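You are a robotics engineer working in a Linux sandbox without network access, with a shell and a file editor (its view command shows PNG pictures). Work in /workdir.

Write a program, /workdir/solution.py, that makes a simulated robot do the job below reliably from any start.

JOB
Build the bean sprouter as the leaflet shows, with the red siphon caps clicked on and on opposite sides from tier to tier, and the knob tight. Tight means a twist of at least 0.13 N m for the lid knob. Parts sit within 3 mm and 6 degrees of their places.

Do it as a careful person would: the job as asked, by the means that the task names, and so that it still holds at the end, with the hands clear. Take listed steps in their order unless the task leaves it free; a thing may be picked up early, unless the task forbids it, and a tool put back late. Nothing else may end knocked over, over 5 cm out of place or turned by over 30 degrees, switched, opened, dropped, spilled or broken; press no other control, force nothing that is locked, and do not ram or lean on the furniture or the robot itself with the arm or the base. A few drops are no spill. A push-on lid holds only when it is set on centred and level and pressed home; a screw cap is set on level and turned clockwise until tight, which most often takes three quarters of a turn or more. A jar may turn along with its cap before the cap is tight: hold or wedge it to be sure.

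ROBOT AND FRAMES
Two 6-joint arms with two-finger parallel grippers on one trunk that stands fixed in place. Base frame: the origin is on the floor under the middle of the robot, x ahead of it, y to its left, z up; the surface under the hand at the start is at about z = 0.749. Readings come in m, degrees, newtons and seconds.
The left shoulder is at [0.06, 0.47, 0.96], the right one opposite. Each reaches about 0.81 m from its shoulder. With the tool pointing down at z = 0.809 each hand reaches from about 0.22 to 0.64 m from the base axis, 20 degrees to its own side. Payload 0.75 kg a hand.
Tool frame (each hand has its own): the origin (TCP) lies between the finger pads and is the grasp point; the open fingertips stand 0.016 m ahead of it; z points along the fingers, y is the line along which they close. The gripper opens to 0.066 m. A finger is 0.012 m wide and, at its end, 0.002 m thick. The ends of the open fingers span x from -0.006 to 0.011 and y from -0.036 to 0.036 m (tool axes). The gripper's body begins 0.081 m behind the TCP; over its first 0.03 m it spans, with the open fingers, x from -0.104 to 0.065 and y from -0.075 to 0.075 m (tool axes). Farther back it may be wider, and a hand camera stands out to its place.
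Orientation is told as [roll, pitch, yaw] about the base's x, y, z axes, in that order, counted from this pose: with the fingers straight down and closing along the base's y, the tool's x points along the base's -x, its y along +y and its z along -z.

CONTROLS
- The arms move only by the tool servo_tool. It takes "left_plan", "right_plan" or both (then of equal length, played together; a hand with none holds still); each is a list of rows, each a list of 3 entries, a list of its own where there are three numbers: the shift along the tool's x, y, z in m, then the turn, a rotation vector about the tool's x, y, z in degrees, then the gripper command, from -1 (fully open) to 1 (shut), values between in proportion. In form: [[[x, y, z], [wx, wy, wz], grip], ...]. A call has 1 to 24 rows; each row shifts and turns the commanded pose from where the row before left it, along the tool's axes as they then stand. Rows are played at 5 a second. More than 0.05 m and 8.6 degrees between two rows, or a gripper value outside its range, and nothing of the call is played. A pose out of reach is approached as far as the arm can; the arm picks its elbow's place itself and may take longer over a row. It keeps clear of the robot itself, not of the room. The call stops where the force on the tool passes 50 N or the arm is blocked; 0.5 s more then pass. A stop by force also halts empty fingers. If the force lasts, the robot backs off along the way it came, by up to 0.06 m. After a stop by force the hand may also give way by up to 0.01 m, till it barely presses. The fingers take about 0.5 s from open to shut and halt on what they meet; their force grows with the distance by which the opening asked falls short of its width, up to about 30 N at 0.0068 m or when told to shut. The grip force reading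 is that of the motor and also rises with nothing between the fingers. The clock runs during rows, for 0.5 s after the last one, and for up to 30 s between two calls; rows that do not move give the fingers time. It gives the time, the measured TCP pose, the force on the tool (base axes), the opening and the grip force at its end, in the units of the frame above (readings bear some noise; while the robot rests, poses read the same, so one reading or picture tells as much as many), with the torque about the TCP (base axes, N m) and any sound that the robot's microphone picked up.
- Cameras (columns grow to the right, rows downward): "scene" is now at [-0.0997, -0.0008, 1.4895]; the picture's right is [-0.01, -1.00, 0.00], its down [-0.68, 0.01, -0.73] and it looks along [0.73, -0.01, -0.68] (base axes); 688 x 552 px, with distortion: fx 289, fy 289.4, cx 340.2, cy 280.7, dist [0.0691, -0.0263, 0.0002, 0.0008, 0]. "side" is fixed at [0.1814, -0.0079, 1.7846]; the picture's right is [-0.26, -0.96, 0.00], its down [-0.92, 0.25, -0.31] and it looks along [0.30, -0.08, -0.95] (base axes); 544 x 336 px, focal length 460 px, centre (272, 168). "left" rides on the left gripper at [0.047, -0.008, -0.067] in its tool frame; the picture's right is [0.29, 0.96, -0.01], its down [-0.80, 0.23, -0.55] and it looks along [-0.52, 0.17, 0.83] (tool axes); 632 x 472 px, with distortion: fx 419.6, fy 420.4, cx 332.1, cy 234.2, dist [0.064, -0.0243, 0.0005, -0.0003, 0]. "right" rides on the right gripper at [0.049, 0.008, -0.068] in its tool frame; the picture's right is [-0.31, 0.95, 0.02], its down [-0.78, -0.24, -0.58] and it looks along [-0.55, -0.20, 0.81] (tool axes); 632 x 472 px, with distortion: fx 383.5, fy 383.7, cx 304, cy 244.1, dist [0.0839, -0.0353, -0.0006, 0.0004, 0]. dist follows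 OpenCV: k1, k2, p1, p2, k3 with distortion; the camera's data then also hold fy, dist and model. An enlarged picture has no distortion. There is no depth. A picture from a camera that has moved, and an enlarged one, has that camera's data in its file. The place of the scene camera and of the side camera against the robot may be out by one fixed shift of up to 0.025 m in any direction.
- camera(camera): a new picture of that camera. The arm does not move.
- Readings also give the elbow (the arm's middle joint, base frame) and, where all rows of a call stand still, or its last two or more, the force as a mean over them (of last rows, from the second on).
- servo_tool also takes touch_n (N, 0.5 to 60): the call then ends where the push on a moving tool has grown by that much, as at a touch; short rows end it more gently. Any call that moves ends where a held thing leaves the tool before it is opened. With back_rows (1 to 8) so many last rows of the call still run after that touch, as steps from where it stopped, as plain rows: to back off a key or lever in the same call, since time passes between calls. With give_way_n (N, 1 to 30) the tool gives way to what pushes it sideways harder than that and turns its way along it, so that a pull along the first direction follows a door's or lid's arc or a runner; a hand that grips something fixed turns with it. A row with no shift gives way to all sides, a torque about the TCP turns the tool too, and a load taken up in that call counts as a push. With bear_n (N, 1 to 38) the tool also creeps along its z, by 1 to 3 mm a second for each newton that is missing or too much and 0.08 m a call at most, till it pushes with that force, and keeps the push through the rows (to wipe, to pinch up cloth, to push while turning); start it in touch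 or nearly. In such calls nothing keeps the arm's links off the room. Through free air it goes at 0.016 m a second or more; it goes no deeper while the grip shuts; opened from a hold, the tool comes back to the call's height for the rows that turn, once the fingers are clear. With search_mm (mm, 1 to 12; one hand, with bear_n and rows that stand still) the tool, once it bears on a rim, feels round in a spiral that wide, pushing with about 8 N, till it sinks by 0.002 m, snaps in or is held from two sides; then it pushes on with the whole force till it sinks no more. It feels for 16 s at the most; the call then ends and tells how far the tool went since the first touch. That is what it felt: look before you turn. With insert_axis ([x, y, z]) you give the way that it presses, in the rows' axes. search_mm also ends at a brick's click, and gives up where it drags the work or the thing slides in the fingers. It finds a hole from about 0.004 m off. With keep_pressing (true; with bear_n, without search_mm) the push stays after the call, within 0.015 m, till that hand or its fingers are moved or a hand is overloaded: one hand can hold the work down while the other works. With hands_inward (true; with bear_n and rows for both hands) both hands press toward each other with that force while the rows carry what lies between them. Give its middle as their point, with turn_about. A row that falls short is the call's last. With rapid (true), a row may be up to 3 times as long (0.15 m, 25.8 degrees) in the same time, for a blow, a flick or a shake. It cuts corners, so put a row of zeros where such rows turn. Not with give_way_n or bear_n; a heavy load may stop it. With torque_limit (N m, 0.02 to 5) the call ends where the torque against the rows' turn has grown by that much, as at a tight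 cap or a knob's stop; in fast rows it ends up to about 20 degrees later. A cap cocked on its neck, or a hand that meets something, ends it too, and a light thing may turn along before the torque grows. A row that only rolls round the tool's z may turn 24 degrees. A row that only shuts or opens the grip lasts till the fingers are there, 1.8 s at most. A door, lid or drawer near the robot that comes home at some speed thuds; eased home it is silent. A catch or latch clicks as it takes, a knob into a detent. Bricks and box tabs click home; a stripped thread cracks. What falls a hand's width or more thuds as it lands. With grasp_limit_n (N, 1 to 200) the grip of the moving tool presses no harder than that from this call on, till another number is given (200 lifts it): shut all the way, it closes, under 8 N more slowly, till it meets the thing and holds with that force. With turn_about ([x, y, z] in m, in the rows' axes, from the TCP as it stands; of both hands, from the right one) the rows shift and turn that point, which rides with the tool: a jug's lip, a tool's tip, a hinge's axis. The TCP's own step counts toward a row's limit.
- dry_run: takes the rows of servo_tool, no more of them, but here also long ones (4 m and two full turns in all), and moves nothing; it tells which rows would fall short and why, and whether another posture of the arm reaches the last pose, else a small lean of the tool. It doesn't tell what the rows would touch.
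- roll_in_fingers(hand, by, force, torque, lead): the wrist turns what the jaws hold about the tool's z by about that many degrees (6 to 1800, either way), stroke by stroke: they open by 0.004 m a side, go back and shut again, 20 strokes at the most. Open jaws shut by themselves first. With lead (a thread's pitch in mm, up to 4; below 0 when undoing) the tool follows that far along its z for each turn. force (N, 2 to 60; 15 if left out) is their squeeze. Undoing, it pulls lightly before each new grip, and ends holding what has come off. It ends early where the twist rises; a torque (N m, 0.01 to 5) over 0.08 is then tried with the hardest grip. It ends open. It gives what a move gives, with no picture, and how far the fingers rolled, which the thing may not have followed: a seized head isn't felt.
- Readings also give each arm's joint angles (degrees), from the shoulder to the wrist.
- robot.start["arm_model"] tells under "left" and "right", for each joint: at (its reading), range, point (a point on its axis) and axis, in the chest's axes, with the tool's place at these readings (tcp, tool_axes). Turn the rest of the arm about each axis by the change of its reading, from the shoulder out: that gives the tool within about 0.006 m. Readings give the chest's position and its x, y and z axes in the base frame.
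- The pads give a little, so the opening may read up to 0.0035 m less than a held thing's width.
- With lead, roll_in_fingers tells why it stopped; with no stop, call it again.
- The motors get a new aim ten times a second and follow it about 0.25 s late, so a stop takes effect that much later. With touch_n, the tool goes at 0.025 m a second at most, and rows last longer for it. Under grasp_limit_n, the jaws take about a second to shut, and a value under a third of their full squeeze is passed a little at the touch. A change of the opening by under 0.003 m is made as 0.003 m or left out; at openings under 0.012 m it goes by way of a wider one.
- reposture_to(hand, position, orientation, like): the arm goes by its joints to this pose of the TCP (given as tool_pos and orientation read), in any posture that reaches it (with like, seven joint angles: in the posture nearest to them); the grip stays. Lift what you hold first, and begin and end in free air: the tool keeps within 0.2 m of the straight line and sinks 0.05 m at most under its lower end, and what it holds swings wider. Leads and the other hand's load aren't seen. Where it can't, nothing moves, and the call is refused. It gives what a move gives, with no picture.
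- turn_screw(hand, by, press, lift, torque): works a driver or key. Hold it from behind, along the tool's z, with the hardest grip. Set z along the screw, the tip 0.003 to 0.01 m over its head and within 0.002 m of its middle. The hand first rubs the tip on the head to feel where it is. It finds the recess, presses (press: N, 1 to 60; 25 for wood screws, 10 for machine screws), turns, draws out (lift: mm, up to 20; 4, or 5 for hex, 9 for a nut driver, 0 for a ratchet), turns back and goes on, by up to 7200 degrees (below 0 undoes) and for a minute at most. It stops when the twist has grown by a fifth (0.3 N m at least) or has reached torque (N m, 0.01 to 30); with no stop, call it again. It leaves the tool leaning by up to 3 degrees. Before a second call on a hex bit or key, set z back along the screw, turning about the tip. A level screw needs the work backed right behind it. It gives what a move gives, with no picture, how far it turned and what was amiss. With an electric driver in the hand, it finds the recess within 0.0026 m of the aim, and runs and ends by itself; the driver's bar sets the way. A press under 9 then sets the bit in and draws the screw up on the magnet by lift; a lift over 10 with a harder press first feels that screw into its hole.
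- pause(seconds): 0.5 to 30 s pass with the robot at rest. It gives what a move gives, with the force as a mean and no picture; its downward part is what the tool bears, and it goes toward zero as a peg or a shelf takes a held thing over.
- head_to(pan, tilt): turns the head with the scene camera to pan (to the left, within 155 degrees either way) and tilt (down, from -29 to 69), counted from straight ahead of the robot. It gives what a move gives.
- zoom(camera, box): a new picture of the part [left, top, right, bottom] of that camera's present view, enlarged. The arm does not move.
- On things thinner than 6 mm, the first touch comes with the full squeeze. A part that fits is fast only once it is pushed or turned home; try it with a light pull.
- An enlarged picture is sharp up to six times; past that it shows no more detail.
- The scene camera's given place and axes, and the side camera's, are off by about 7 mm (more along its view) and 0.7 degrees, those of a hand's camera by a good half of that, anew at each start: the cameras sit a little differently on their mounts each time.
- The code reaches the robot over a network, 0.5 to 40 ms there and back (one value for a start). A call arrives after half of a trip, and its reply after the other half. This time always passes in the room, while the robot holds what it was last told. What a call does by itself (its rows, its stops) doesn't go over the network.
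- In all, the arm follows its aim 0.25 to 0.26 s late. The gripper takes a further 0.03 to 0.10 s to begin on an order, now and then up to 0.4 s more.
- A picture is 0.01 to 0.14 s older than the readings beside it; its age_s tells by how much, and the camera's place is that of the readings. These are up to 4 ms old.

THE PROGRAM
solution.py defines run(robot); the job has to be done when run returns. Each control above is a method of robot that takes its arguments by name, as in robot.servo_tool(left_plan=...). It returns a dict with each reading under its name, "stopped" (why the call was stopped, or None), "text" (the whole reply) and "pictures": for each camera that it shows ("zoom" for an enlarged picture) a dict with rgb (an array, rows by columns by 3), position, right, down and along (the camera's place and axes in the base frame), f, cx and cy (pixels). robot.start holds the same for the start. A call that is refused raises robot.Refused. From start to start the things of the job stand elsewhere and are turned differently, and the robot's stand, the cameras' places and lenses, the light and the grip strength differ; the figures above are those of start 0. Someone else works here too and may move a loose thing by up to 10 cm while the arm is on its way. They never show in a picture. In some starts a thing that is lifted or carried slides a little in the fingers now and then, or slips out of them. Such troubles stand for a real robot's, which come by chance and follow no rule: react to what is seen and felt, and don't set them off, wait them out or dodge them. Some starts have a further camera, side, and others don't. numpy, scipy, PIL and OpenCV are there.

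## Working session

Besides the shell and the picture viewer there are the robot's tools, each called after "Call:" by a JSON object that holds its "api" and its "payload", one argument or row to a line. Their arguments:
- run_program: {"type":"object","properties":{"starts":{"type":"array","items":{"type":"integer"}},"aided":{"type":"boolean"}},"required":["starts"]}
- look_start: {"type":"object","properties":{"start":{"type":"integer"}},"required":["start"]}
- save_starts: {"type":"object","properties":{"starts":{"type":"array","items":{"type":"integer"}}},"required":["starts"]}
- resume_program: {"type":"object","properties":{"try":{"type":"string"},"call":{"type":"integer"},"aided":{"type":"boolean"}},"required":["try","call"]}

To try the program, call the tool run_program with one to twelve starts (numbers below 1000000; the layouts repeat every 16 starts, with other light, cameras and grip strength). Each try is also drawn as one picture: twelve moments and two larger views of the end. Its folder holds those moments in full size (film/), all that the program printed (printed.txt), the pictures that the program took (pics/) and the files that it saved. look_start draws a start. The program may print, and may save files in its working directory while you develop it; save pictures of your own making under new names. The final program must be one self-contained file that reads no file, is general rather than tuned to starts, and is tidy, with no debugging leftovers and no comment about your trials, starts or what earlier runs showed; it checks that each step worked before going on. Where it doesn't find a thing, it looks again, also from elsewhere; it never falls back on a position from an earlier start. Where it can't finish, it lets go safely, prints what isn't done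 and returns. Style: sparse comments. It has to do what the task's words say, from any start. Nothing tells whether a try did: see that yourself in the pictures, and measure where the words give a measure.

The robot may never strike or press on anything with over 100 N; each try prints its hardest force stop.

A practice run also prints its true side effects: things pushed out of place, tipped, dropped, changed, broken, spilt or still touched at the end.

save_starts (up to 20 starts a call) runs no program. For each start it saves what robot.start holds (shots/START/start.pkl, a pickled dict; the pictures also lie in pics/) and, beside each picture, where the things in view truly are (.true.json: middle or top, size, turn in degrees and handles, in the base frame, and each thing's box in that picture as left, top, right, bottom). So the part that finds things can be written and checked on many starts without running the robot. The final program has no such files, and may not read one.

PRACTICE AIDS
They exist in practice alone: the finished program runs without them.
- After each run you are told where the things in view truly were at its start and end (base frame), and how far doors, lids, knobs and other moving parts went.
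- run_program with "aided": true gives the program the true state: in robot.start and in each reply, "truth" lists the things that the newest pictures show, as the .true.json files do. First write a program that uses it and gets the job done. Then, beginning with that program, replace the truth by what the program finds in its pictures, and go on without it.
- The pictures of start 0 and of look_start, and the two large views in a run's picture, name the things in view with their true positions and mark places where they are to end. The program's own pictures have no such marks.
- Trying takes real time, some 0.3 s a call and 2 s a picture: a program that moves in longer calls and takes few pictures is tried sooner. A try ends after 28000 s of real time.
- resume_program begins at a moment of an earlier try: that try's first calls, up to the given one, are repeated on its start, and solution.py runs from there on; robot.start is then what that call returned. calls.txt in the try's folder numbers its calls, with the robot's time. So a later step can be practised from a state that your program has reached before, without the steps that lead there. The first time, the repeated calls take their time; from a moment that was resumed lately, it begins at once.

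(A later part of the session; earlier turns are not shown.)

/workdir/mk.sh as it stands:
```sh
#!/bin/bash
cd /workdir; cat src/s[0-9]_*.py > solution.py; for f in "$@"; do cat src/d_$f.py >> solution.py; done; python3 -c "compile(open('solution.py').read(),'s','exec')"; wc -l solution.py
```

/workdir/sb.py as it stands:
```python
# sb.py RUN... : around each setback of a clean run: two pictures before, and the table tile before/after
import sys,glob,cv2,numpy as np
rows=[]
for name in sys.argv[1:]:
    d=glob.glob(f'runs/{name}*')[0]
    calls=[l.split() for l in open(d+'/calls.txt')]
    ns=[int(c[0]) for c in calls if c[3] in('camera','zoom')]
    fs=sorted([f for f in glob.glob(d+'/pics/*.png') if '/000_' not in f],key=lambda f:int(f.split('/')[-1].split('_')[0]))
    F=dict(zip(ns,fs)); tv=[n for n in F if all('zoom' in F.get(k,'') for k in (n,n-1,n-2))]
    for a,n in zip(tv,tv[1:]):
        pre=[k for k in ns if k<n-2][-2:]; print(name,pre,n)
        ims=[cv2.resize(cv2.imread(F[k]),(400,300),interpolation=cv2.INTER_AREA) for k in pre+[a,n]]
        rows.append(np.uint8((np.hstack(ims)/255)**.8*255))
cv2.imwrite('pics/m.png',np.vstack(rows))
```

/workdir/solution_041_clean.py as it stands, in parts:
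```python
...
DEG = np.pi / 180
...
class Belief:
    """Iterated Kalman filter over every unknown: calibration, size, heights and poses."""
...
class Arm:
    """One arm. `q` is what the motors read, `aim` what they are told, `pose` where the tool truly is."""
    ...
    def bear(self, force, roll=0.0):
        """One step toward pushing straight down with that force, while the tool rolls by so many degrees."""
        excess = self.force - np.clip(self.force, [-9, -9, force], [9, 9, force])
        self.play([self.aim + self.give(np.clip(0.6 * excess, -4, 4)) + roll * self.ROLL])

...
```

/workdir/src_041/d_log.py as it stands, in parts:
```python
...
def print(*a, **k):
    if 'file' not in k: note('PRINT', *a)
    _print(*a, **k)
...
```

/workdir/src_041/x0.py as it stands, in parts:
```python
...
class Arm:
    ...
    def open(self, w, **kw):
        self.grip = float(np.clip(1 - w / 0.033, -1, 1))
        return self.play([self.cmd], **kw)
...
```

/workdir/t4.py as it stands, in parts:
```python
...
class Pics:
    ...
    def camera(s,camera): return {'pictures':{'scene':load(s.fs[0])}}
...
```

Call:
{"api": "run_program", "payload": {
  "starts": [132,133,134,135,136,137,138,139,140,141,142,143]
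}}

```text
start 132: the program ran to its end; ended at 819 s after 785 calls; force stops 0; side effects: none; picture: runs/041_start132/film.png
truly, at the start (base frame, m): sprouter basin middle [0.505, -0.048, 0.774], turned -168.0 degrees; seed tray middle [0.39, 0.106, 0.791], turned 87.0 degrees; seed divider middle [0.531, -0.341, 0.784], turned -67.0 degrees; seed tray middle [0.374, 0.268, 0.791], turned 18.0 degrees; seed divider middle [0.555, -0.391, 0.784], turned -48.0 degrees; seed tray middle [0.513, 0.293, 0.791], turned -87.0 degrees; seed divider middle [0.548, -0.457, 0.784], turned 95.0 degrees; water tank middle [0.529, 0.125, 0.791], turned 3.0 degrees; sprouter lid middle [0.413, -0.494, 0.787], turned 134.0 degrees; siphon cap middle [0.36, -0.342, 0.781], turned -126.0 degrees; siphon cap middle [0.336, -0.367, 0.781], turned -38.0 degrees; siphon cap middle [0.419, -0.304, 0.781], turned 131.0 degrees; siphon cap middle [0.418, -0.353, 0.781], turned -59.0 degrees; lid knob middle [0.521, -0.526, 0.781], turned 77.0 degrees; fittings board middle [0.478, -0.427, 0.764], turned -86.0 degrees; seed tray board middle [0.459, 0.201, 0.759], turned -84.0 degrees
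truly, at the end (base frame, m): sprouter basin middle [0.356, -0.072, 0.774], turned -98.0 degrees; seed tray middle [0.355, -0.073, 0.891], turned 81.0 degrees; seed divider middle [0.353, -0.085, 0.815], turned -98.0 degrees; seed tray middle [0.355, -0.073, 0.815], turned 82.0 degrees; seed divider middle [0.353, -0.085, 0.891], turned -99.0 degrees; seed tray middle [0.355, -0.073, 0.853], turned -98.0 degrees; seed divider middle [0.358, -0.061, 0.853], turned 82.0 degrees; water tank middle [0.354, -0.074, 0.929], turned -99.0 degrees; sprouter lid middle [0.354, -0.073, 0.961], turned 171.0 degrees; siphon cap middle [0.35, -0.103, 0.926], turned -109.0 degrees; siphon cap middle [0.351, -0.102, 0.85], turned -23.0 degrees; siphon cap middle [0.359, -0.044, 0.888], turned 148.0 degrees; siphon cap middle [0.359, -0.043, 0.812], turned -30.0 degrees; lid knob middle [0.354, -0.073, 0.977], turned -88.0 degrees; kitchen scale tare button middle [0.369, 0.493, 0.767], slid to -0.0 (shut 0.0, open 0.002); kitchen scale middle [0.455, 0.549, 0.757], turned -89.0 degrees
truly, parts that move: kitchen scale tare button slides from 0 (shut) to 2 (open) mm: -0 at the start, -0 to -0 on the way, -0 at the end
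Setback: the divider is not seen over the seed tray
The sprouter is built.

start 133: the program ran to its end; ended at 814 s after 774 calls; force stops 0; side effects: none; picture: runs/041_start133/film.png
truly, at the start (base frame, m): sprouter basin middle [0.523, -0.116, 0.772], turned 44.0 degrees; seed tray middle [0.363, 0.111, 0.789], turned 105.0 degrees; seed divider middle [0.573, -0.301, 0.782], turned 99.0 degrees; seed tray middle [0.344, 0.245, 0.789], turned -160.0 degrees; seed divider middle [0.579, -0.338, 0.782], turned 109.0 degrees; seed tray middle [0.515, 0.132, 0.789], turned 3.0 degrees; seed divider middle [0.578, -0.407, 0.782], turned -115.0 degrees; water tank middle [0.494, 0.289, 0.789], turned -160.0 degrees; sprouter lid middle [0.419, -0.428, 0.785], turned 70.0 degrees; siphon cap middle [0.367, -0.262, 0.779], turned -34.0 degrees; siphon cap middle [0.362, -0.315, 0.779], turned 10.0 degrees; siphon cap middle [0.424, -0.277, 0.779], turned -91.0 degrees; siphon cap middle [0.43, -0.333, 0.779], turned -1.0 degrees; lid knob middle [0.566, -0.446, 0.779], turned 84.0 degrees; seed tray board middle [0.427, 0.197, 0.757], turned -84.0 degrees; fittings board middle [0.493, -0.377, 0.762], turned -85.0 degrees
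truly, at the end (base frame, m): sprouter basin middle [0.353, -0.068, 0.772], turned 81.0 degrees; seed tray middle [0.353, -0.068, 0.813], turned -99.0 degrees; seed divider middle [0.356, -0.056, 0.813], turned 81.0 degrees; seed tray middle [0.353, -0.069, 0.851], turned 81.0 degrees; seed divider middle [0.354, -0.055, 0.89], turned 81.0 degrees; seed tray middle [0.352, -0.068, 0.89], turned -99.0 degrees; seed divider middle [0.351, -0.081, 0.851], turned -99.0 degrees; water tank middle [0.352, -0.068, 0.928], turned 80.0 degrees; sprouter lid middle [0.352, -0.068, 0.96], turned 80.0 degrees; siphon cap middle [0.357, -0.04, 0.848], turned -19.0 degrees; siphon cap middle [0.357, -0.038, 0.925], turned 33.0 degrees; siphon cap middle [0.347, -0.098, 0.886], turned -78.0 degrees; siphon cap middle [0.348, -0.098, 0.81], turned 25.0 degrees; lid knob middle [0.352, -0.068, 0.976], turned 14.0 degrees; kitchen scale tare button middle [0.318, 0.494, 0.765], slid to -0.0 (shut 0.0, open 0.002); kitchen scale middle [0.398, 0.558, 0.755], turned -84.0 degrees
truly, parts that move: kitchen scale tare button slides from 0 (shut) to 2 (open) mm: -0 at the start, -0 to -0 on the way, -0 at the end
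The sprouter is built.

start 134: the program ran to its end; ended at 788 s after 754 calls; force stops 0; side effects: none; picture: runs/041_start134/film.png
truly, at the start (base frame, m): sprouter basin middle [0.547, 0.002, 0.779], turned 120.0 degrees; seed tray middle [0.309, 0.288, 0.796], turned 8.0 degrees; seed divider middle [0.546, -0.132, 0.789], turned -88.0 degrees; seed tray middle [0.303, 0.422, 0.796], turned -86.0 degrees; seed divider middle [0.559, -0.2, 0.789], turned -109.0 degrees; seed tray middle [0.408, -0.298, 0.797], turned -159.0 degrees; seed divider middle [0.554, -0.259, 0.789], turned -116.0 degrees; water tank middle [0.474, 0.45, 0.796], turned -90.0 degrees; sprouter lid middle [0.484, 0.286, 0.79], turned 28.0 degrees; siphon cap middle [0.364, -0.142, 0.786], turned -44.0 degrees; siphon cap middle [0.343, -0.2, 0.786], turned -141.0 degrees; siphon cap middle [0.403, -0.143, 0.786], turned 12.0 degrees; siphon cap middle [0.404, -0.184, 0.786], turned 83.0 degrees; lid knob middle [0.568, -0.326, 0.786], turned 157.0 degrees; seed tray board middle [0.408, 0.357, 0.765], turned -85.0 degrees; fittings board middle [0.478, -0.245, 0.77], turned -76.0 degrees
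truly, at the end (base frame, m): sprouter basin middle [0.337, -0.031, 0.779], turned 89.0 degrees; seed tray middle [0.336, -0.032, 0.89], turned 87.0 degrees; seed divider middle [0.336, -0.044, 0.89], turned -93.0 degrees; seed tray middle [0.336, -0.032, 0.854], turned -92.0 degrees; seed divider middle [0.337, -0.019, 0.854], turned -92.0 degrees; seed tray middle [0.337, -0.032, 0.818], turned 88.0 degrees; seed divider middle [0.336, -0.043, 0.818], turned -92.0 degrees; water tank middle [0.336, -0.032, 0.926], turned -93.0 degrees; sprouter lid middle [0.336, -0.032, 0.956], turned -3.0 degrees; siphon cap middle [0.337, -0.004, 0.887], turned -17.0 degrees; siphon cap middle [0.335, -0.06, 0.851], turned -131.0 degrees; siphon cap middle [0.334, -0.06, 0.923], turned 157.0 degrees; siphon cap middle [0.338, -0.004, 0.815], turned 103.0 degrees; lid knob middle [0.336, -0.032, 0.971], turned -94.0 degrees; kitchen scale tare button middle [0.298, 0.613, 0.774], slid to -0.0 (shut 0.0, open 0.002); kitchen scale middle [0.377, 0.677, 0.764], turned -84.0 degrees
truly, parts that move: kitchen scale tare button slides from 0 (shut) to 2 (open) mm: -0 at the start, -0 to -0 on the way, -0 at the end
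The sprouter is built.

start 135: the program ran to its end; ended at 780 s after 749 calls; force stops 0; side effects: none; picture: runs/041_start135/film.png
truly, at the start (base frame, m): sprouter basin middle [0.483, -0.13, 0.764], turned -23.0 degrees; seed tray middle [0.555, 0.225, 0.781], turned 27.0 degrees; seed divider middle [0.505, -0.275, 0.773], turned -56.0 degrees; seed tray middle [0.391, 0.1, 0.781], turned 73.0 degrees; seed divider middle [0.494, -0.326, 0.773], turned 89.0 degrees; seed tray middle [0.517, 0.047, 0.781], turned 68.0 degrees; seed divider middle [0.493, -0.376, 0.773], turned 110.0 degrees; water tank middle [0.39, 0.243, 0.781], turned -90.0 degrees; sprouter lid middle [0.343, -0.402, 0.776], turned 164.0 degrees; siphon cap middle [0.3, -0.258, 0.771], turned 46.0 degrees; siphon cap middle [0.299, -0.301, 0.771], turned 135.0 degrees; siphon cap middle [0.36, -0.266, 0.771], turned 85.0 degrees; siphon cap middle [0.375, -0.322, 0.771], turned -137.0 degrees; lid knob middle [0.497, -0.415, 0.771], turned -139.0 degrees; seed tray board middle [0.471, 0.151, 0.751], turned -95.0 degrees; fittings board middle [0.423, -0.351, 0.755], turned -91.0 degrees
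truly, at the end (base frame, m): sprouter basin middle [0.325, -0.069, 0.764], turned 0.0 degrees; seed tray middle [0.325, -0.069, 0.835], turned -91.0 degrees; seed divider middle [0.323, -0.081, 0.869], turned -92.0 degrees; seed tray middle [0.324, -0.07, 0.869], turned 88.0 degrees; seed divider middle [0.325, -0.08, 0.801], turned 89.0 degrees; seed tray middle [0.325, -0.069, 0.801], turned 89.0 degrees; seed divider middle [0.324, -0.058, 0.835], turned 89.0 degrees; water tank middle [0.324, -0.07, 0.903], turned -93.0 degrees; sprouter lid middle [0.324, -0.07, 0.932], turned 176.0 degrees; siphon cap middle [0.325, -0.043, 0.867], turned 62.0 degrees; siphon cap middle [0.324, -0.096, 0.832], turned 141.0 degrees; siphon cap middle [0.323, -0.096, 0.901], turned 105.0 degrees; siphon cap middle [0.325, -0.043, 0.798], turned -103.0 degrees; lid knob middle [0.324, -0.07, 0.946], turned -10.0 degrees; kitchen scale tare button middle [0.403, 0.511, 0.76], slid to -0.0 (shut 0.0, open 0.002); fittings board middle [0.423, -0.352, 0.755], turned -91.0 degrees
truly, parts that move: kitchen scale tare button slides from 0 (shut) to 2 (open) mm: -0 at the start, -0 to -0 on the way, -0 at the end
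The sprouter is built.

start 136: the program ran to its end; ended at 840 s after 804 calls; force stops 0; side effects: none; picture: runs/041_start136/film.png
truly, at the start (base frame, m): sprouter basin middle [0.531, 0.052, 0.782], turned 104.0 degrees; seed tray middle [0.387, 0.336, 0.801], turned 97.0 degrees; seed divider middle [0.587, -0.273, 0.792], turned -62.0 degrees; seed tray middle [0.558, 0.35, 0.801], turned -160.0 degrees; seed divider middle [0.605, -0.317, 0.792], turned 106.0 degrees; seed tray middle [0.584, 0.199, 0.801], turned 96.0 degrees; seed divider middle [0.587, -0.374, 0.792], turned -76.0 degrees; water tank middle [0.431, 0.183, 0.801], turned 9.0 degrees; sprouter lid middle [0.416, -0.393, 0.795], turned -63.0 degrees; siphon cap middle [0.443, -0.212, 0.789], turned -12.0 degrees; siphon cap middle [0.427, -0.284, 0.789], turned -132.0 degrees; siphon cap middle [0.481, -0.216, 0.789], turned 102.0 degrees; siphon cap middle [0.467, -0.297, 0.789], turned -162.0 degrees; lid knob middle [0.556, -0.434, 0.789], turned -58.0 degrees; fittings board middle [0.526, -0.341, 0.773], turned -94.0 degrees; seed tray board middle [0.487, 0.268, 0.768], turned -84.0 degrees
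truly, at the end (base frame, m): sprouter basin middle [0.398, -0.088, 0.782], turned 89.0 degrees; seed tray middle [0.398, -0.089, 0.897], turned 177.0 degrees; seed divider middle [0.386, -0.089, 0.86], turned -2.0 degrees; seed tray middle [0.398, -0.089, 0.823], turned 178.0 degrees; seed divider middle [0.41, -0.089, 0.897], turned 177.0 degrees; seed tray middle [0.398, -0.089, 0.86], turned -2.0 degrees; seed divider middle [0.411, -0.09, 0.823], turned -2.0 degrees; water tank middle [0.398, -0.089, 0.934], turned -3.0 degrees; sprouter lid middle [0.398, -0.089, 0.966], turned -4.0 degrees; siphon cap middle [0.427, -0.091, 0.931], turned -107.0 degrees; siphon cap middle [0.369, -0.088, 0.894], turned 133.0 degrees; siphon cap middle [0.369, -0.088, 0.82], turned -135.0 degrees; lid knob middle [0.398, -0.089, 0.981], turned 164.0 degrees; kitchen scale tare button middle [0.392, 0.532, 0.776], slid to -0.0 (shut 0.0, open 0.002); kitchen scale middle [0.475, 0.592, 0.766], turned -86.0 degrees; fittings board middle [0.526, -0.341, 0.773], turned -94.0 degrees
truly, parts that move: kitchen scale tare button slides from 0 (shut) to 2 (open) mm: -0 at the start, -0 to -0 on the way, -0 at the end
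Setback: the seed tray is not where it was
The sprouter is built.

start 137: the program ran to its end; ended at 765 s after 718 calls; force stops 0; side effects: none; picture: runs/041_start137/film.png
truly, at the start (base frame, m): sprouter basin middle [0.469, -0.155, 0.777], turned -163.0 degrees; seed tray middle [0.515, 0.222, 0.795], turned 166.0 degrees; seed divider middle [0.543, -0.307, 0.787], turned 112.0 degrees; seed tray middle [0.387, 0.234, 0.795], turned -112.0 degrees; seed divider middle [0.513, -0.372, 0.787], turned 123.0 degrees; seed tray middle [0.515, 0.082, 0.795], turned -56.0 degrees; seed divider middle [0.55, -0.404, 0.787], turned 112.0 degrees; water tank middle [0.38, -0.457, 0.794], turned -129.0 degrees; sprouter lid middle [0.371, 0.085, 0.79], turned 93.0 degrees; siphon cap middle [0.335, -0.311, 0.784], turned -55.0 degrees; siphon cap middle [0.369, -0.357, 0.784], turned -11.0 degrees; siphon cap middle [0.405, -0.309, 0.784], turned 82.0 degrees; siphon cap middle [0.4, -0.338, 0.784], turned -21.0 degrees; lid knob middle [0.521, -0.492, 0.784], turned 59.0 degrees; seed tray board middle [0.451, 0.163, 0.764], turned -99.0 degrees; fittings board middle [0.46, -0.404, 0.769], turned -83.0 degrees
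truly, at the end (base frame, m): sprouter basin middle [0.358, -0.074, 0.777], turned 179.0 degrees; seed tray middle [0.358, -0.074, 0.814], turned 178.0 degrees; seed divider middle [0.346, -0.073, 0.849], turned 178.0 degrees; seed tray middle [0.358, -0.074, 0.883], turned 177.0 degrees; seed divider middle [0.369, -0.074, 0.814], turned 178.0 degrees; seed tray middle [0.358, -0.074, 0.849], turned -2.0 degrees; seed divider middle [0.369, -0.074, 0.883], turned 177.0 degrees; water tank middle [0.358, -0.074, 0.918], turned -4.0 degrees; sprouter lid middle [0.358, -0.074, 0.947], turned 86.0 degrees; siphon cap middle [0.331, -0.074, 0.812], turned -32.0 degrees; siphon cap middle [0.385, -0.075, 0.846], turned 44.0 degrees; siphon cap middle [0.384, -0.076, 0.915], turned 109.0 degrees; siphon cap middle [0.331, -0.073, 0.881], turned 48.0 degrees; lid knob middle [0.358, -0.074, 0.961], turned 128.0 degrees; kitchen scale tare button middle [0.351, 0.463, 0.773], slid to -0.0 (shut 0.0, open 0.002); kitchen scale middle [0.437, 0.518, 0.763], turned -90.0 degrees
truly, parts that move: kitchen scale tare button slides from 0 (shut) to 2 (open) mm: -0 at the start, -0 to -0 on the way, -0 at the end
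The sprouter is built.

start 138: the program ran to its end; ended at 776 s after 746 calls; force stops 0; side effects: none; picture: runs/041_start138/film.png
truly, at the start (base frame, m): sprouter basin middle [0.398, 0.054, 0.773], turned 128.0 degrees; seed tray middle [0.304, -0.273, 0.79], turned -179.0 degrees; seed divider middle [0.412, -0.14, 0.782], turned 109.0 degrees; seed tray middle [0.314, 0.391, 0.792], turned 165.0 degrees; seed divider middle [0.435, -0.198, 0.782], turned 87.0 degrees; seed tray middle [0.471, 0.334, 0.792], turned -100.0 degrees; seed divider middle [0.438, -0.237, 0.782], turned 61.0 degrees; water tank middle [0.417, 0.215, 0.792], turned 176.0 degrees; sprouter lid middle [0.297, 0.239, 0.787], turned 86.0 degrees; siphon cap middle [0.268, -0.108, 0.779], turned 35.0 degrees; siphon cap middle [0.252, -0.189, 0.779], turned -89.0 degrees; siphon cap middle [0.304, -0.138, 0.779], turned -60.0 degrees; siphon cap middle [0.306, -0.191, 0.779], turned 130.0 degrees; lid knob middle [0.4, -0.29, 0.779], turned -168.0 degrees; fittings board middle [0.356, -0.214, 0.764], turned -89.0 degrees; seed tray board middle [0.38, 0.293, 0.761], turned -100.0 degrees
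truly, at the end (base frame, m): sprouter basin middle [0.285, -0.004, 0.773], turned 89.0 degrees; seed tray middle [0.285, -0.005, 0.878], turned -93.0 degrees; seed divider middle [0.285, 0.008, 0.809], turned 88.0 degrees; seed tray middle [0.285, -0.005, 0.844], turned 88.0 degrees; seed divider middle [0.285, 0.006, 0.878], turned 87.0 degrees; seed tray middle [0.285, -0.004, 0.81], turned -92.0 degrees; seed divider middle [0.285, -0.016, 0.844], turned 88.0 degrees; water tank middle [0.285, -0.005, 0.912], turned 87.0 degrees; sprouter lid middle [0.285, -0.005, 0.941], turned 86.0 degrees; siphon cap middle [0.286, 0.022, 0.909], turned 59.0 degrees; siphon cap middle [0.286, 0.022, 0.841], turned -78.0 degrees; siphon cap middle [0.284, -0.031, 0.875], turned -61.0 degrees; siphon cap middle [0.284, -0.031, 0.807], turned 135.0 degrees; lid knob middle [0.285, -0.005, 0.955], turned -70.0 degrees; kitchen scale tare button middle [0.253, 0.634, 0.769], slid to -0.0 (shut 0.0, open 0.002); porridge oats box middle [0.508, -0.603, 0.861], turned -28.0 degrees
truly, parts that move: kitchen scale tare button slides from 0 (shut) to 2 (open) mm: -0 at the start, -0 to -0 on the way, -0 at the end
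The sprouter is built.

start 139: the program ran to its end; ended at 773 s after 757 calls; force stops 0; side effects: none; picture: runs/041_start139/film.png
truly, at the start (base frame, m): sprouter basin middle [0.461, 0.086, 0.769], turned 45.0 degrees; seed tray middle [0.356, 0.299, 0.785], turned -72.0 degrees; seed divider middle [0.464, -0.182, 0.779], turned -119.0 degrees; seed tray middle [0.357, 0.468, 0.785], turned 4.0 degrees; seed divider middle [0.483, -0.238, 0.779], turned -117.0 degrees; seed tray middle [0.5, 0.297, 0.785], turned 172.0 degrees; seed divider middle [0.491, -0.293, 0.779], turned 74.0 degrees; water tank middle [0.485, 0.434, 0.785], turned 88.0 degrees; sprouter lid middle [0.335, -0.341, 0.781], turned 104.0 degrees; siphon cap middle [0.315, -0.175, 0.776], turned -7.0 degrees; siphon cap middle [0.314, -0.205, 0.776], turned 3.0 degrees; siphon cap middle [0.379, -0.159, 0.776], turned -169.0 degrees; siphon cap middle [0.373, -0.232, 0.776], turned 156.0 degrees; lid knob middle [0.501, -0.35, 0.776], turned -15.0 degrees; fittings board middle [0.415, -0.271, 0.76], turned -89.0 degrees; seed tray board middle [0.422, 0.385, 0.754], turned -90.0 degrees
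truly, at the end (base frame, m): sprouter basin middle [0.317, -0.032, 0.769], turned -2.0 degrees; seed tray middle [0.316, -0.033, 0.808], turned -92.0 degrees; seed divider middle [0.317, -0.021, 0.808], turned -92.0 degrees; seed tray middle [0.316, -0.032, 0.88], turned -93.0 degrees; seed divider middle [0.316, -0.044, 0.844], turned -93.0 degrees; seed tray middle [0.316, -0.032, 0.844], turned 87.0 degrees; seed divider middle [0.316, -0.02, 0.88], turned 87.0 degrees; water tank middle [0.315, -0.032, 0.916], turned 86.0 degrees; sprouter lid middle [0.315, -0.032, 0.947], turned 86.0 degrees; siphon cap middle [0.317, -0.004, 0.841], turned 4.0 degrees; siphon cap middle [0.314, -0.06, 0.877], turned 10.0 degrees; siphon cap middle [0.315, -0.061, 0.805], turned -157.0 degrees; siphon cap middle [0.317, -0.004, 0.913], turned 176.0 degrees; lid knob middle [0.315, -0.032, 0.962], turned 2.0 degrees; kitchen scale tare button middle [0.321, 0.594, 0.764], slid to -0.0 (shut 0.0, open 0.002); kitchen scale middle [0.406, 0.651, 0.753], turned -89.0 degrees
truly, parts that move: kitchen scale tare button slides from 0 (shut) to 2 (open) mm: -0 at the start, -0 to -0 on the way, -0 at the end
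The sprouter is built.

start 140: the program ran to its end; ended at 820 s after 821 calls; force stops 0; side effects: none; picture: runs/041_start140/film.png
truly, at the start (base frame, m): sprouter basin middle [0.434, 0.033, 0.773], turned 30.0 degrees; seed tray middle [0.316, -0.364, 0.791], turned -82.0 degrees; seed divider middle [0.437, -0.237, 0.783], turned -58.0 degrees; seed tray middle [0.386, 0.322, 0.793], turned -171.0 degrees; seed divider middle [0.429, -0.288, 0.783], turned 123.0 degrees; seed tray middle [0.54, 0.355, 0.793], turned 81.0 degrees; seed divider middle [0.432, -0.349, 0.783], turned 90.0 degrees; water tank middle [0.53, 0.204, 0.793], turned -72.0 degrees; sprouter lid middle [0.401, 0.192, 0.788], turned 102.0 degrees; siphon cap middle [0.237, -0.228, 0.78], turned -32.0 degrees; siphon cap middle [0.258, -0.267, 0.78], turned 123.0 degrees; siphon cap middle [0.31, -0.229, 0.78], turned 138.0 degrees; siphon cap middle [0.356, -0.255, 0.78], turned -36.0 degrees; lid knob middle [0.433, -0.404, 0.78], turned -10.0 degrees; fittings board middle [0.378, -0.317, 0.764], turned -85.0 degrees; seed tray board middle [0.465, 0.269, 0.761], turned -87.0 degrees
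truly, at the end (base frame, m): sprouter basin middle [0.297, -0.035, 0.773], turned -1.0 degrees; seed tray middle [0.297, -0.036, 0.848], turned -92.0 degrees; seed divider middle [0.297, -0.024, 0.848], turned -92.0 degrees; seed tray middle [0.296, -0.036, 0.883], turned 88.0 degrees; seed divider middle [0.295, -0.048, 0.883], turned 88.0 degrees; seed tray middle [0.297, -0.035, 0.812], turned 89.0 degrees; seed divider middle [0.297, -0.047, 0.812], turned 89.0 degrees; water tank middle [0.296, -0.035, 0.919], turned -93.0 degrees; sprouter lid middle [0.296, -0.035, 0.949], turned 86.0 degrees; siphon cap middle [0.296, -0.063, 0.845], turned -45.0 degrees; siphon cap middle [0.295, -0.063, 0.916], turned 128.0 degrees; siphon cap middle [0.298, -0.008, 0.809], turned 162.0 degrees; siphon cap middle [0.297, -0.008, 0.881], turned 16.0 degrees; lid knob middle [0.296, -0.035, 0.964], turned 140.0 degrees; kitchen scale tare button middle [0.402, 0.589, 0.769], slid to -0.0 (shut 0.0, open 0.002); porridge oats box middle [0.535, -0.647, 0.866], turned -57.0 degrees
truly, parts that move: kitchen scale tare button slides from 0 (shut) to 2 (open) mm: -0 at the start, -0 to -0 on the way, -0 at the end
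Setback: the siphon cap is not where it was
The sprouter is built.

start 141: the program ran to its end; ended at 815 s after 797 calls; force stops 0; side effects: none; picture: runs/041_start141/film.png
truly, at the start (base frame, m): sprouter basin middle [0.43, -0.012, 0.777], turned 89.0 degrees; seed tray middle [0.478, 0.388, 0.794], turned -15.0 degrees; seed divider middle [0.451, -0.216, 0.786], turned 155.0 degrees; seed tray middle [0.307, 0.383, 0.794], turned 167.0 degrees; seed divider middle [0.48, -0.286, 0.786], turned 106.0 degrees; seed tray middle [0.468, 0.251, 0.794], turned 89.0 degrees; seed divider middle [0.475, -0.343, 0.786], turned -106.0 degrees; water tank middle [0.354, -0.392, 0.794], turned 89.0 degrees; sprouter lid middle [0.335, 0.241, 0.789], turned 17.0 degrees; siphon cap middle [0.295, -0.209, 0.784], turned -142.0 degrees; siphon cap middle [0.327, -0.266, 0.784], turned 137.0 degrees; siphon cap middle [0.348, -0.234, 0.784], turned 24.0 degrees; siphon cap middle [0.354, -0.28, 0.784], turned 101.0 degrees; lid knob middle [0.47, -0.388, 0.784], turned -112.0 degrees; fittings board middle [0.412, -0.31, 0.768], turned -81.0 degrees; seed tray board middle [0.406, 0.31, 0.764], turned -90.0 degrees
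truly, at the end (base frame, m): sprouter basin middle [0.289, -0.027, 0.777], turned 89.0 degrees; seed tray middle [0.289, -0.027, 0.814], turned -92.0 degrees; seed divider middle [0.288, -0.039, 0.849], turned -93.0 degrees; seed tray middle [0.289, -0.027, 0.883], turned -93.0 degrees; seed divider middle [0.29, -0.016, 0.883], turned 87.0 degrees; seed tray middle [0.289, -0.027, 0.849], turned 87.0 degrees; seed divider middle [0.29, -0.016, 0.814], turned -92.0 degrees; water tank middle [0.289, -0.027, 0.918], turned 86.0 degrees; sprouter lid middle [0.289, -0.027, 0.947], turned -5.0 degrees; siphon cap middle [0.29, -0.001, 0.846], turned -133.0 degrees; siphon cap middle [0.287, -0.054, 0.88], turned 99.0 degrees; siphon cap middle [0.288, -0.054, 0.811], turned 43.0 degrees; siphon cap middle [0.291, -0.001, 0.915], turned 128.0 degrees; lid knob middle [0.289, -0.027, 0.961], turned -7.0 degrees; kitchen scale tare button middle [0.278, 0.593, 0.773], slid to -0.0 (shut 0.0, open 0.002); kitchen scale middle [0.361, 0.652, 0.763], turned -87.0 degrees
truly, parts that move: kitchen scale tare button slides from 0 (shut) to 2 (open) mm: -0 at the start, -0 to -0 on the way, -0 at the end
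The sprouter is built.

start 142: the program ran to its end; ended at 862 s after 852 calls; force stops 0; side effects: none; picture: runs/041_start142/film.png
truly, at the start (base frame, m): sprouter basin middle [0.547, -0.011, 0.772], turned 46.0 degrees; seed tray middle [0.414, -0.349, 0.789], turned -116.0 degrees; seed divider middle [0.551, -0.214, 0.782], turned -101.0 degrees; seed tray middle [0.384, 0.343, 0.792], turned -146.0 degrees; seed divider middle [0.569, -0.283, 0.782], turned 88.0 degrees; seed tray middle [0.394, 0.18, 0.792], turned 7.0 degrees; seed divider middle [0.588, -0.32, 0.782], turned 73.0 degrees; water tank middle [0.548, 0.192, 0.792], turned -118.0 degrees; sprouter lid middle [0.535, 0.329, 0.787], turned -7.0 degrees; siphon cap middle [0.408, -0.202, 0.779], turned -47.0 degrees; siphon cap middle [0.39, -0.233, 0.779], turned -17.0 degrees; siphon cap middle [0.442, -0.218, 0.779], turned 146.0 degrees; siphon cap middle [0.448, -0.247, 0.779], turned -66.0 degrees; lid knob middle [0.554, -0.411, 0.779], turned -145.0 degrees; fittings board middle [0.497, -0.308, 0.764], turned -92.0 degrees; seed tray board middle [0.465, 0.268, 0.76], turned -89.0 degrees
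truly, at the end (base frame, m): sprouter basin middle [0.369, -0.067, 0.772], turned -9.0 degrees; seed tray middle [0.368, -0.067, 0.844], turned -100.0 degrees; seed divider middle [0.368, -0.078, 0.809], turned -99.0 degrees; seed tray middle [0.368, -0.067, 0.878], turned 80.0 degrees; seed divider middle [0.369, -0.056, 0.844], turned 80.0 degrees; seed tray middle [0.369, -0.067, 0.81], turned 81.0 degrees; seed divider middle [0.365, -0.079, 0.878], turned 80.0 degrees; water tank middle [0.368, -0.067, 0.913], turned -101.0 degrees; sprouter lid middle [0.368, -0.067, 0.942], turned -101.0 degrees; siphon cap middle [0.373, -0.041, 0.876], turned -26.0 degrees; siphon cap middle [0.373, -0.04, 0.807], turned -20.0 degrees; siphon cap middle [0.363, -0.093, 0.91], turned 151.0 degrees; siphon cap middle [0.364, -0.093, 0.841], turned -54.0 degrees; lid knob middle [0.368, -0.067, 0.956], turned -55.0 degrees; kitchen scale tare button middle [0.363, 0.53, 0.768], slid to -0.0 (shut 0.0, open 0.002); kitchen scale middle [0.445, 0.59, 0.758], turned -86.0 degrees
truly, parts that move: kitchen scale tare button slides from 0 (shut) to 2 (open) mm: -0 at the start, -0 to -0 on the way, -0 at the end
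The sprouter is built.

start 143: the program ran to its end; ended at 753 s after 727 calls; force stops 0; side effects: none; picture: runs/041_start143/film.png
truly, at the start (base frame, m): sprouter basin middle [0.454, -0.054, 0.777], turned 9.0 degrees; seed tray middle [0.385, 0.127, 0.796], turned 90.0 degrees; seed divider middle [0.503, -0.175, 0.786], turned 64.0 degrees; seed tray middle [0.356, 0.273, 0.796], turned -163.0 degrees; seed divider middle [0.524, -0.224, 0.786], turned 97.0 degrees; seed tray middle [0.502, 0.293, 0.796], turned 160.0 degrees; seed divider middle [0.53, -0.272, 0.786], turned 83.0 degrees; water tank middle [0.516, 0.149, 0.796], turned -156.0 degrees; sprouter lid middle [0.383, -0.322, 0.788], turned 177.0 degrees; siphon cap middle [0.356, -0.163, 0.783], turned 156.0 degrees; siphon cap middle [0.357, -0.232, 0.783], turned 128.0 degrees; siphon cap middle [0.403, -0.142, 0.783], turned -70.0 degrees; siphon cap middle [0.413, -0.201, 0.783], turned 159.0 degrees; lid knob middle [0.498, -0.342, 0.783], turned -89.0 degrees; seed tray board middle [0.44, 0.218, 0.765], turned -79.0 degrees; fittings board middle [0.458, -0.259, 0.768], turned -83.0 degrees
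truly, at the end (base frame, m): sprouter basin middle [0.337, -0.032, 0.777], turned -1.0 degrees; seed tray middle [0.336, -0.033, 0.88], turned -93.0 degrees; seed divider middle [0.337, -0.021, 0.813], turned 88.0 degrees; seed tray middle [0.337, -0.032, 0.813], turned -92.0 degrees; seed divider middle [0.336, -0.044, 0.847], turned 88.0 degrees; seed tray middle [0.336, -0.033, 0.847], turned 88.0 degrees; seed divider middle [0.337, -0.021, 0.88], turned 87.0 degrees; water tank middle [0.336, -0.033, 0.914], turned 86.0 degrees; sprouter lid middle [0.336, -0.033, 0.942], turned 176.0 degrees; siphon cap middle [0.335, -0.059, 0.877], turned 154.0 degrees; siphon cap middle [0.336, -0.059, 0.81], turned 146.0 degrees; siphon cap middle [0.338, -0.007, 0.911], turned -131.0 degrees; siphon cap middle [0.338, -0.007, 0.844], turned 175.0 degrees; lid knob middle [0.336, -0.033, 0.956], turned -102.0 degrees; kitchen scale tare button middle [0.348, 0.591, 0.773], slid to -0.0 (shut 0.0, open 0.002); kitchen scale middle [0.432, 0.648, 0.763], turned -89.0 degrees
truly, parts that move: kitchen scale tare button slides from 0 (shut) to 2 (open) mm: -0 at the start, -0 to -0 on the way, -0 at the end
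Setback: the lid knob is not where it was
The sprouter is built.
```

```bash
cd /workdir; cat > t11.py <<'EOF'
import glob,cv2,numpy as np
d='runs/041_start136'; calls=[l.split() for l in open(d+'/calls.txt')]; ns=[int(c[0]) for c in calls if c[3] in('camera','zoom')]
F=dict(zip(ns,sorted([f for f in glob.glob(d+'/pics/*.png') if '/000_' not in f],key=lambda f:int(f.split('/')[-1].split('_')[0]))))
lone=[n for n in F if 'zoom' in F[n] and n+1 not in F and n-1 not in F]; print(lone)
cv2.imwrite('pics/m2.png',np.hstack([np.uint8((cv2.resize(cv2.imread(F[n])[:,120:-120],(280,345),interpolation=cv2.INTER_AREA)/255)**.7*255) for n in lone[:4]+lone[-1:]]))
EOF
python3 t11.py; python3 sb.py 041_start132 041_start136 041_start140 041_start143; python3 -c "
import cv2;a=cv2.imread('pics/m.png');cv2.imwrite('pics/m.png',cv2.resize(a,None,fx=.8,fy=.8,interpolation=cv2.INTER_AREA))"
```

```text
[211, 355, 492, 595, 636, 801, 804]
041_start132 [360, 364] 367
041_start136 [357, 362] 368
041_start140 [139, 141] 147
041_start143 [527, 529] 535
```

View /workdir/pics/m2.png

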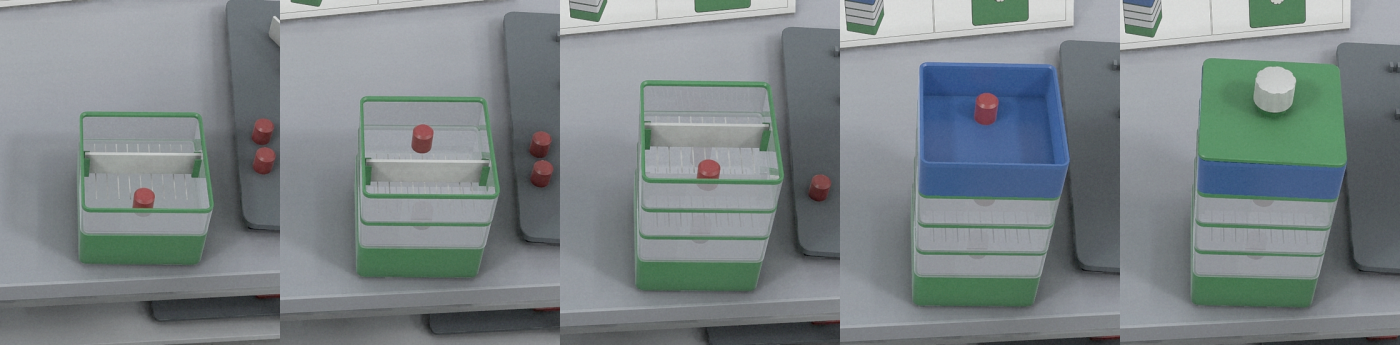

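View /workdir/pics/m.png

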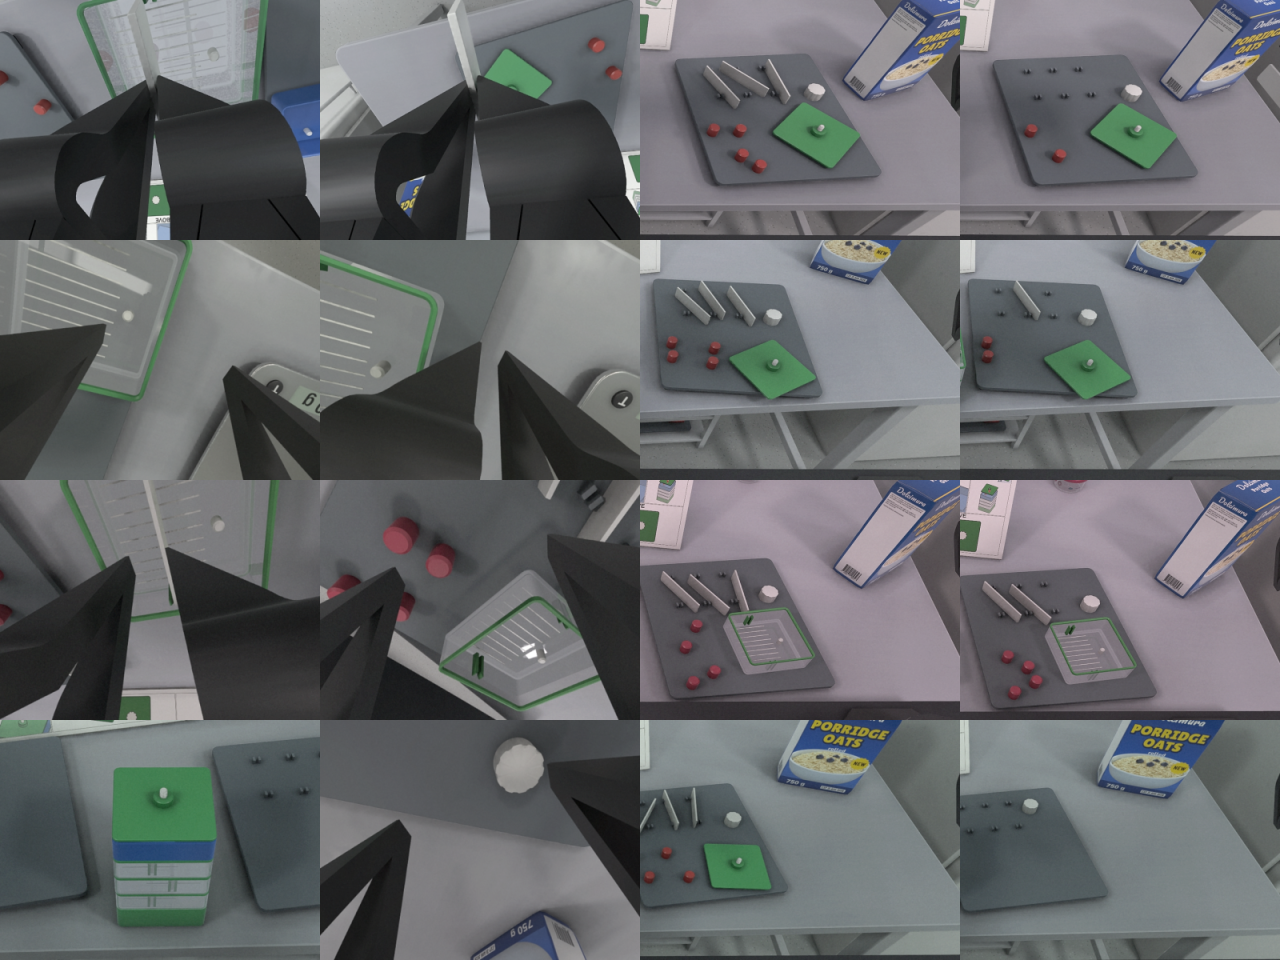

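```bash
cd /workdir; for s in $(seq 132 143); do echo -n "$s: "; awk '$4=="camera"{printf "%s ",$1}' runs/041_start$s/calls.txt | awk '{for(i=NF-6;i<=NF;i++)printf "%s ",$i}'; echo -n " | "; awk '$4=="zoom"{printf "%s ",$1}' runs/041_start$s/calls.txt | awk '{print $(NF-2),$(NF-1),$NF}'; done; ls src; diff <(cat solution_027_clean.py) runs/028_start87/solution.py | cut -c1-200 | head -40
```

```text
132: 584 598 601 634 669 704 737  | 780 782 785
133: 577 590 593 627 661 696 729  | 767 769 774
134: 586 593 606 609 643 677 713  | 749 751 754
135: 571 577 592 595 627 663 698  | 591 746 749
136: 650 653 658 677 680 713 748  | 676 801 804
137: 556 561 575 578 612 645 681  | 574 715 718
138: 579 584 599 602 645 679 713  | 598 742 746
139: 574 579 597 600 636 672 708  | 752 754 757
140: 644 649 664 667 705 741 777  | 663 817 821
141: 627 632 647 650 684 718 752  | 646 794 797
142: 642 658 661 695 728 761 796  | 847 849 852
143: 551 557 571 574 610 644 677  | 570 724 727
d_drop.py
d_glare.py
d_knob.py
d_log.py
d_miss.py
d_tip.py
e1.py
e2.py
e3.py
e4.py
e5.py
e6.py
e7.py
s1_maths.py
s2_vision.py
s3_parts.py
s4_arm.py
s5_world.py
s6_plan.py
s7_job.py
v0.py
x0.py
1381a1382,1398
> 
> 
> def run(robot):
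>     robot.start['pictures'] = robot.camera(camera='right')['pictures']
>     arm = Arm(robot, Belief(), 'right'); arm.opening = 0
>     def show(tag):
>         t = {t['name']: t for t in robot.camera(camera='scene')['truth'] + robot.camera(camera='right')['truth']}
>         k, l, b = t.get('lid knob'), t.get('sprouter lid'), t.get('sprouter basin')
>         print(tag, f'width {arm.width:.1f} Fz {arm.force[2]:.0f} twist {arm.twist:.2f} roll {arm.q[5] / DEG:.1f} knob-lid', k['yaw'] - l['yaw'], 'dz', round(1000 * (k['centre'][2] - l['centre'][2]),
>     show('start')
>     for _ in range(5): arm.bear(16)
>     show('pressed')
>     for _ in range(14):
>         arm.bear(16, 0.35); show('cw')
>         if arm.twist > 0.22: break
>     for _ in range(16):
>         arm.bear(16, -0.9); show('ccw')
```

```bash
cd /workdir && cat > src/d_undo.py <<'EOF'


def run(robot):
    robot.start['pictures'] = robot.camera(camera='right')['pictures']
    arm = min((Arm(robot, Belief(), n) for n in ('left', 'right')), key=lambda a: a.width); arm.opening = 0
    def show(tag):
        t = {t['name']: t for t in robot.camera(camera='scene')['truth'] + robot.camera(camera=arm.name)['truth']}
        k, l, b = t.get('lid knob'), t.get('sprouter lid'), t.get('sprouter basin')
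        print(tag, f'Fz {arm.force[2]:.0f} twist {arm.twist:.2f} roll {arm.q[5] / DEG:.0f} knob-lid', k['yaw'] - l['yaw'], 'lid', l['yaw'], 'basin', b and b['yaw'])
    show('start')
    for _ in range(4): arm.bear(10)
    for _ in range(18):
        arm.bear(10, -1.3); show('ccw')
EOF
./mk.sh undo
```

```text
1463 solution.py
```

Call:
{"api": "resume_program", "payload": {
  "try": "041_start142",
  "call": 849,
  "aided": true
}}

```text
start 142: the program crashed; ended at 856 s after 1 calls; force stops 0; side effects: sprout knob is still touched; picture: runs/042_start142/film.png
truly, at the start (base frame, m): sprouter basin middle [0.547, -0.011, 0.772], turned 46.0 degrees; seed tray middle [0.414, -0.349, 0.789], turned -116.0 degrees; seed divider middle [0.551, -0.214, 0.782], turned -101.0 degrees; seed tray middle [0.384, 0.343, 0.792], turned -146.0 degrees; seed divider middle [0.569, -0.283, 0.782], turned 88.0 degrees; seed tray middle [0.394, 0.18, 0.792], turned 7.0 degrees; seed divider middle [0.588, -0.32, 0.782], turned 73.0 degrees; water tank middle [0.548, 0.192, 0.792], turned -118.0 degrees; sprouter lid middle [0.535, 0.329, 0.787], turned -7.0 degrees; siphon cap middle [0.408, -0.202, 0.779], turned -47.0 degrees; siphon cap middle [0.39, -0.233, 0.779], turned -17.0 degrees; siphon cap middle [0.442, -0.218, 0.779], turned 146.0 degrees; siphon cap middle [0.448, -0.247, 0.779], turned -66.0 degrees; lid knob middle [0.554, -0.411, 0.779], turned -145.0 degrees; fittings board middle [0.497, -0.308, 0.764], turned -92.0 degrees; seed tray board middle [0.465, 0.268, 0.76], turned -89.0 degrees
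truly, at the end (base frame, m): sprouter basin middle [0.369, -0.067, 0.772], turned -9.0 degrees; seed tray middle [0.368, -0.067, 0.844], turned -100.0 degrees; seed divider middle [0.368, -0.078, 0.809], turned -99.0 degrees; seed tray middle [0.368, -0.067, 0.878], turned 80.0 degrees; seed divider middle [0.369, -0.056, 0.844], turned 80.0 degrees; seed tray middle [0.369, -0.067, 0.81], turned 81.0 degrees; seed divider middle [0.365, -0.079, 0.878], turned 80.0 degrees; water tank middle [0.368, -0.067, 0.913], turned -101.0 degrees; sprouter lid middle [0.368, -0.067, 0.942], turned -101.0 degrees; siphon cap middle [0.373, -0.041, 0.876], turned -26.0 degrees; siphon cap middle [0.373, -0.04, 0.807], turned -20.0 degrees; siphon cap middle [0.363, -0.093, 0.91], turned 151.0 degrees; siphon cap middle [0.364, -0.093, 0.841], turned -54.0 degrees; lid knob middle [0.368, -0.067, 0.956], turned -55.0 degrees; kitchen scale tare button middle [0.363, 0.53, 0.768], slid to -0.0 (shut 0.0, open 0.002); fittings board middle [0.497, -0.308, 0.764], turned -92.0 degrees
truly, parts that move: kitchen scale tare button slides from 0 (shut) to 2 (open) mm: -0 at the start, -0 to -0 on the way, -0 at the end
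Traceback (most recent call last):
  File "solution.py", line 1455, in run
    arm = min((Arm(robot, Belief(), n) for n in ('left', 'right')), key=lambda a: a.width); arm.opening = 0
  File "solution.py", line 1455, in <genexpr>
    arm = min((Arm(robot, Belief(), n) for n in ('left', 'right')), key=lambda a: a.width); arm.opening = 0
               ~~~^^^^^^^^^^^^^^^^^^^^
  File "solution.py", line 522, in __init__
    self.bracket = inv(self.stated) @ View(robot.start['pictures'][name], 1).stated
                                           ~~~~~~~~~~~~~~~~~~~~~~~^^^^^^
KeyError: 'left'
```

```bash
cd /workdir && ./mk.sh && cmp solution.py solution_041_clean.py && cmp solution.py runs/041_start142/solution.py && echo restored
```

```text
1450 solution.py
restored
```

```bash
cd /workdir && sed -i "s/robot.start\['pictures'\] = .*/robot.start['pictures'] = {n: robot.camera(camera=n)['pictures'][n] for n in ('left', 'right')}/" src/d_undo.py && ./mk.sh undo
```

```text
1463 solution.py
```

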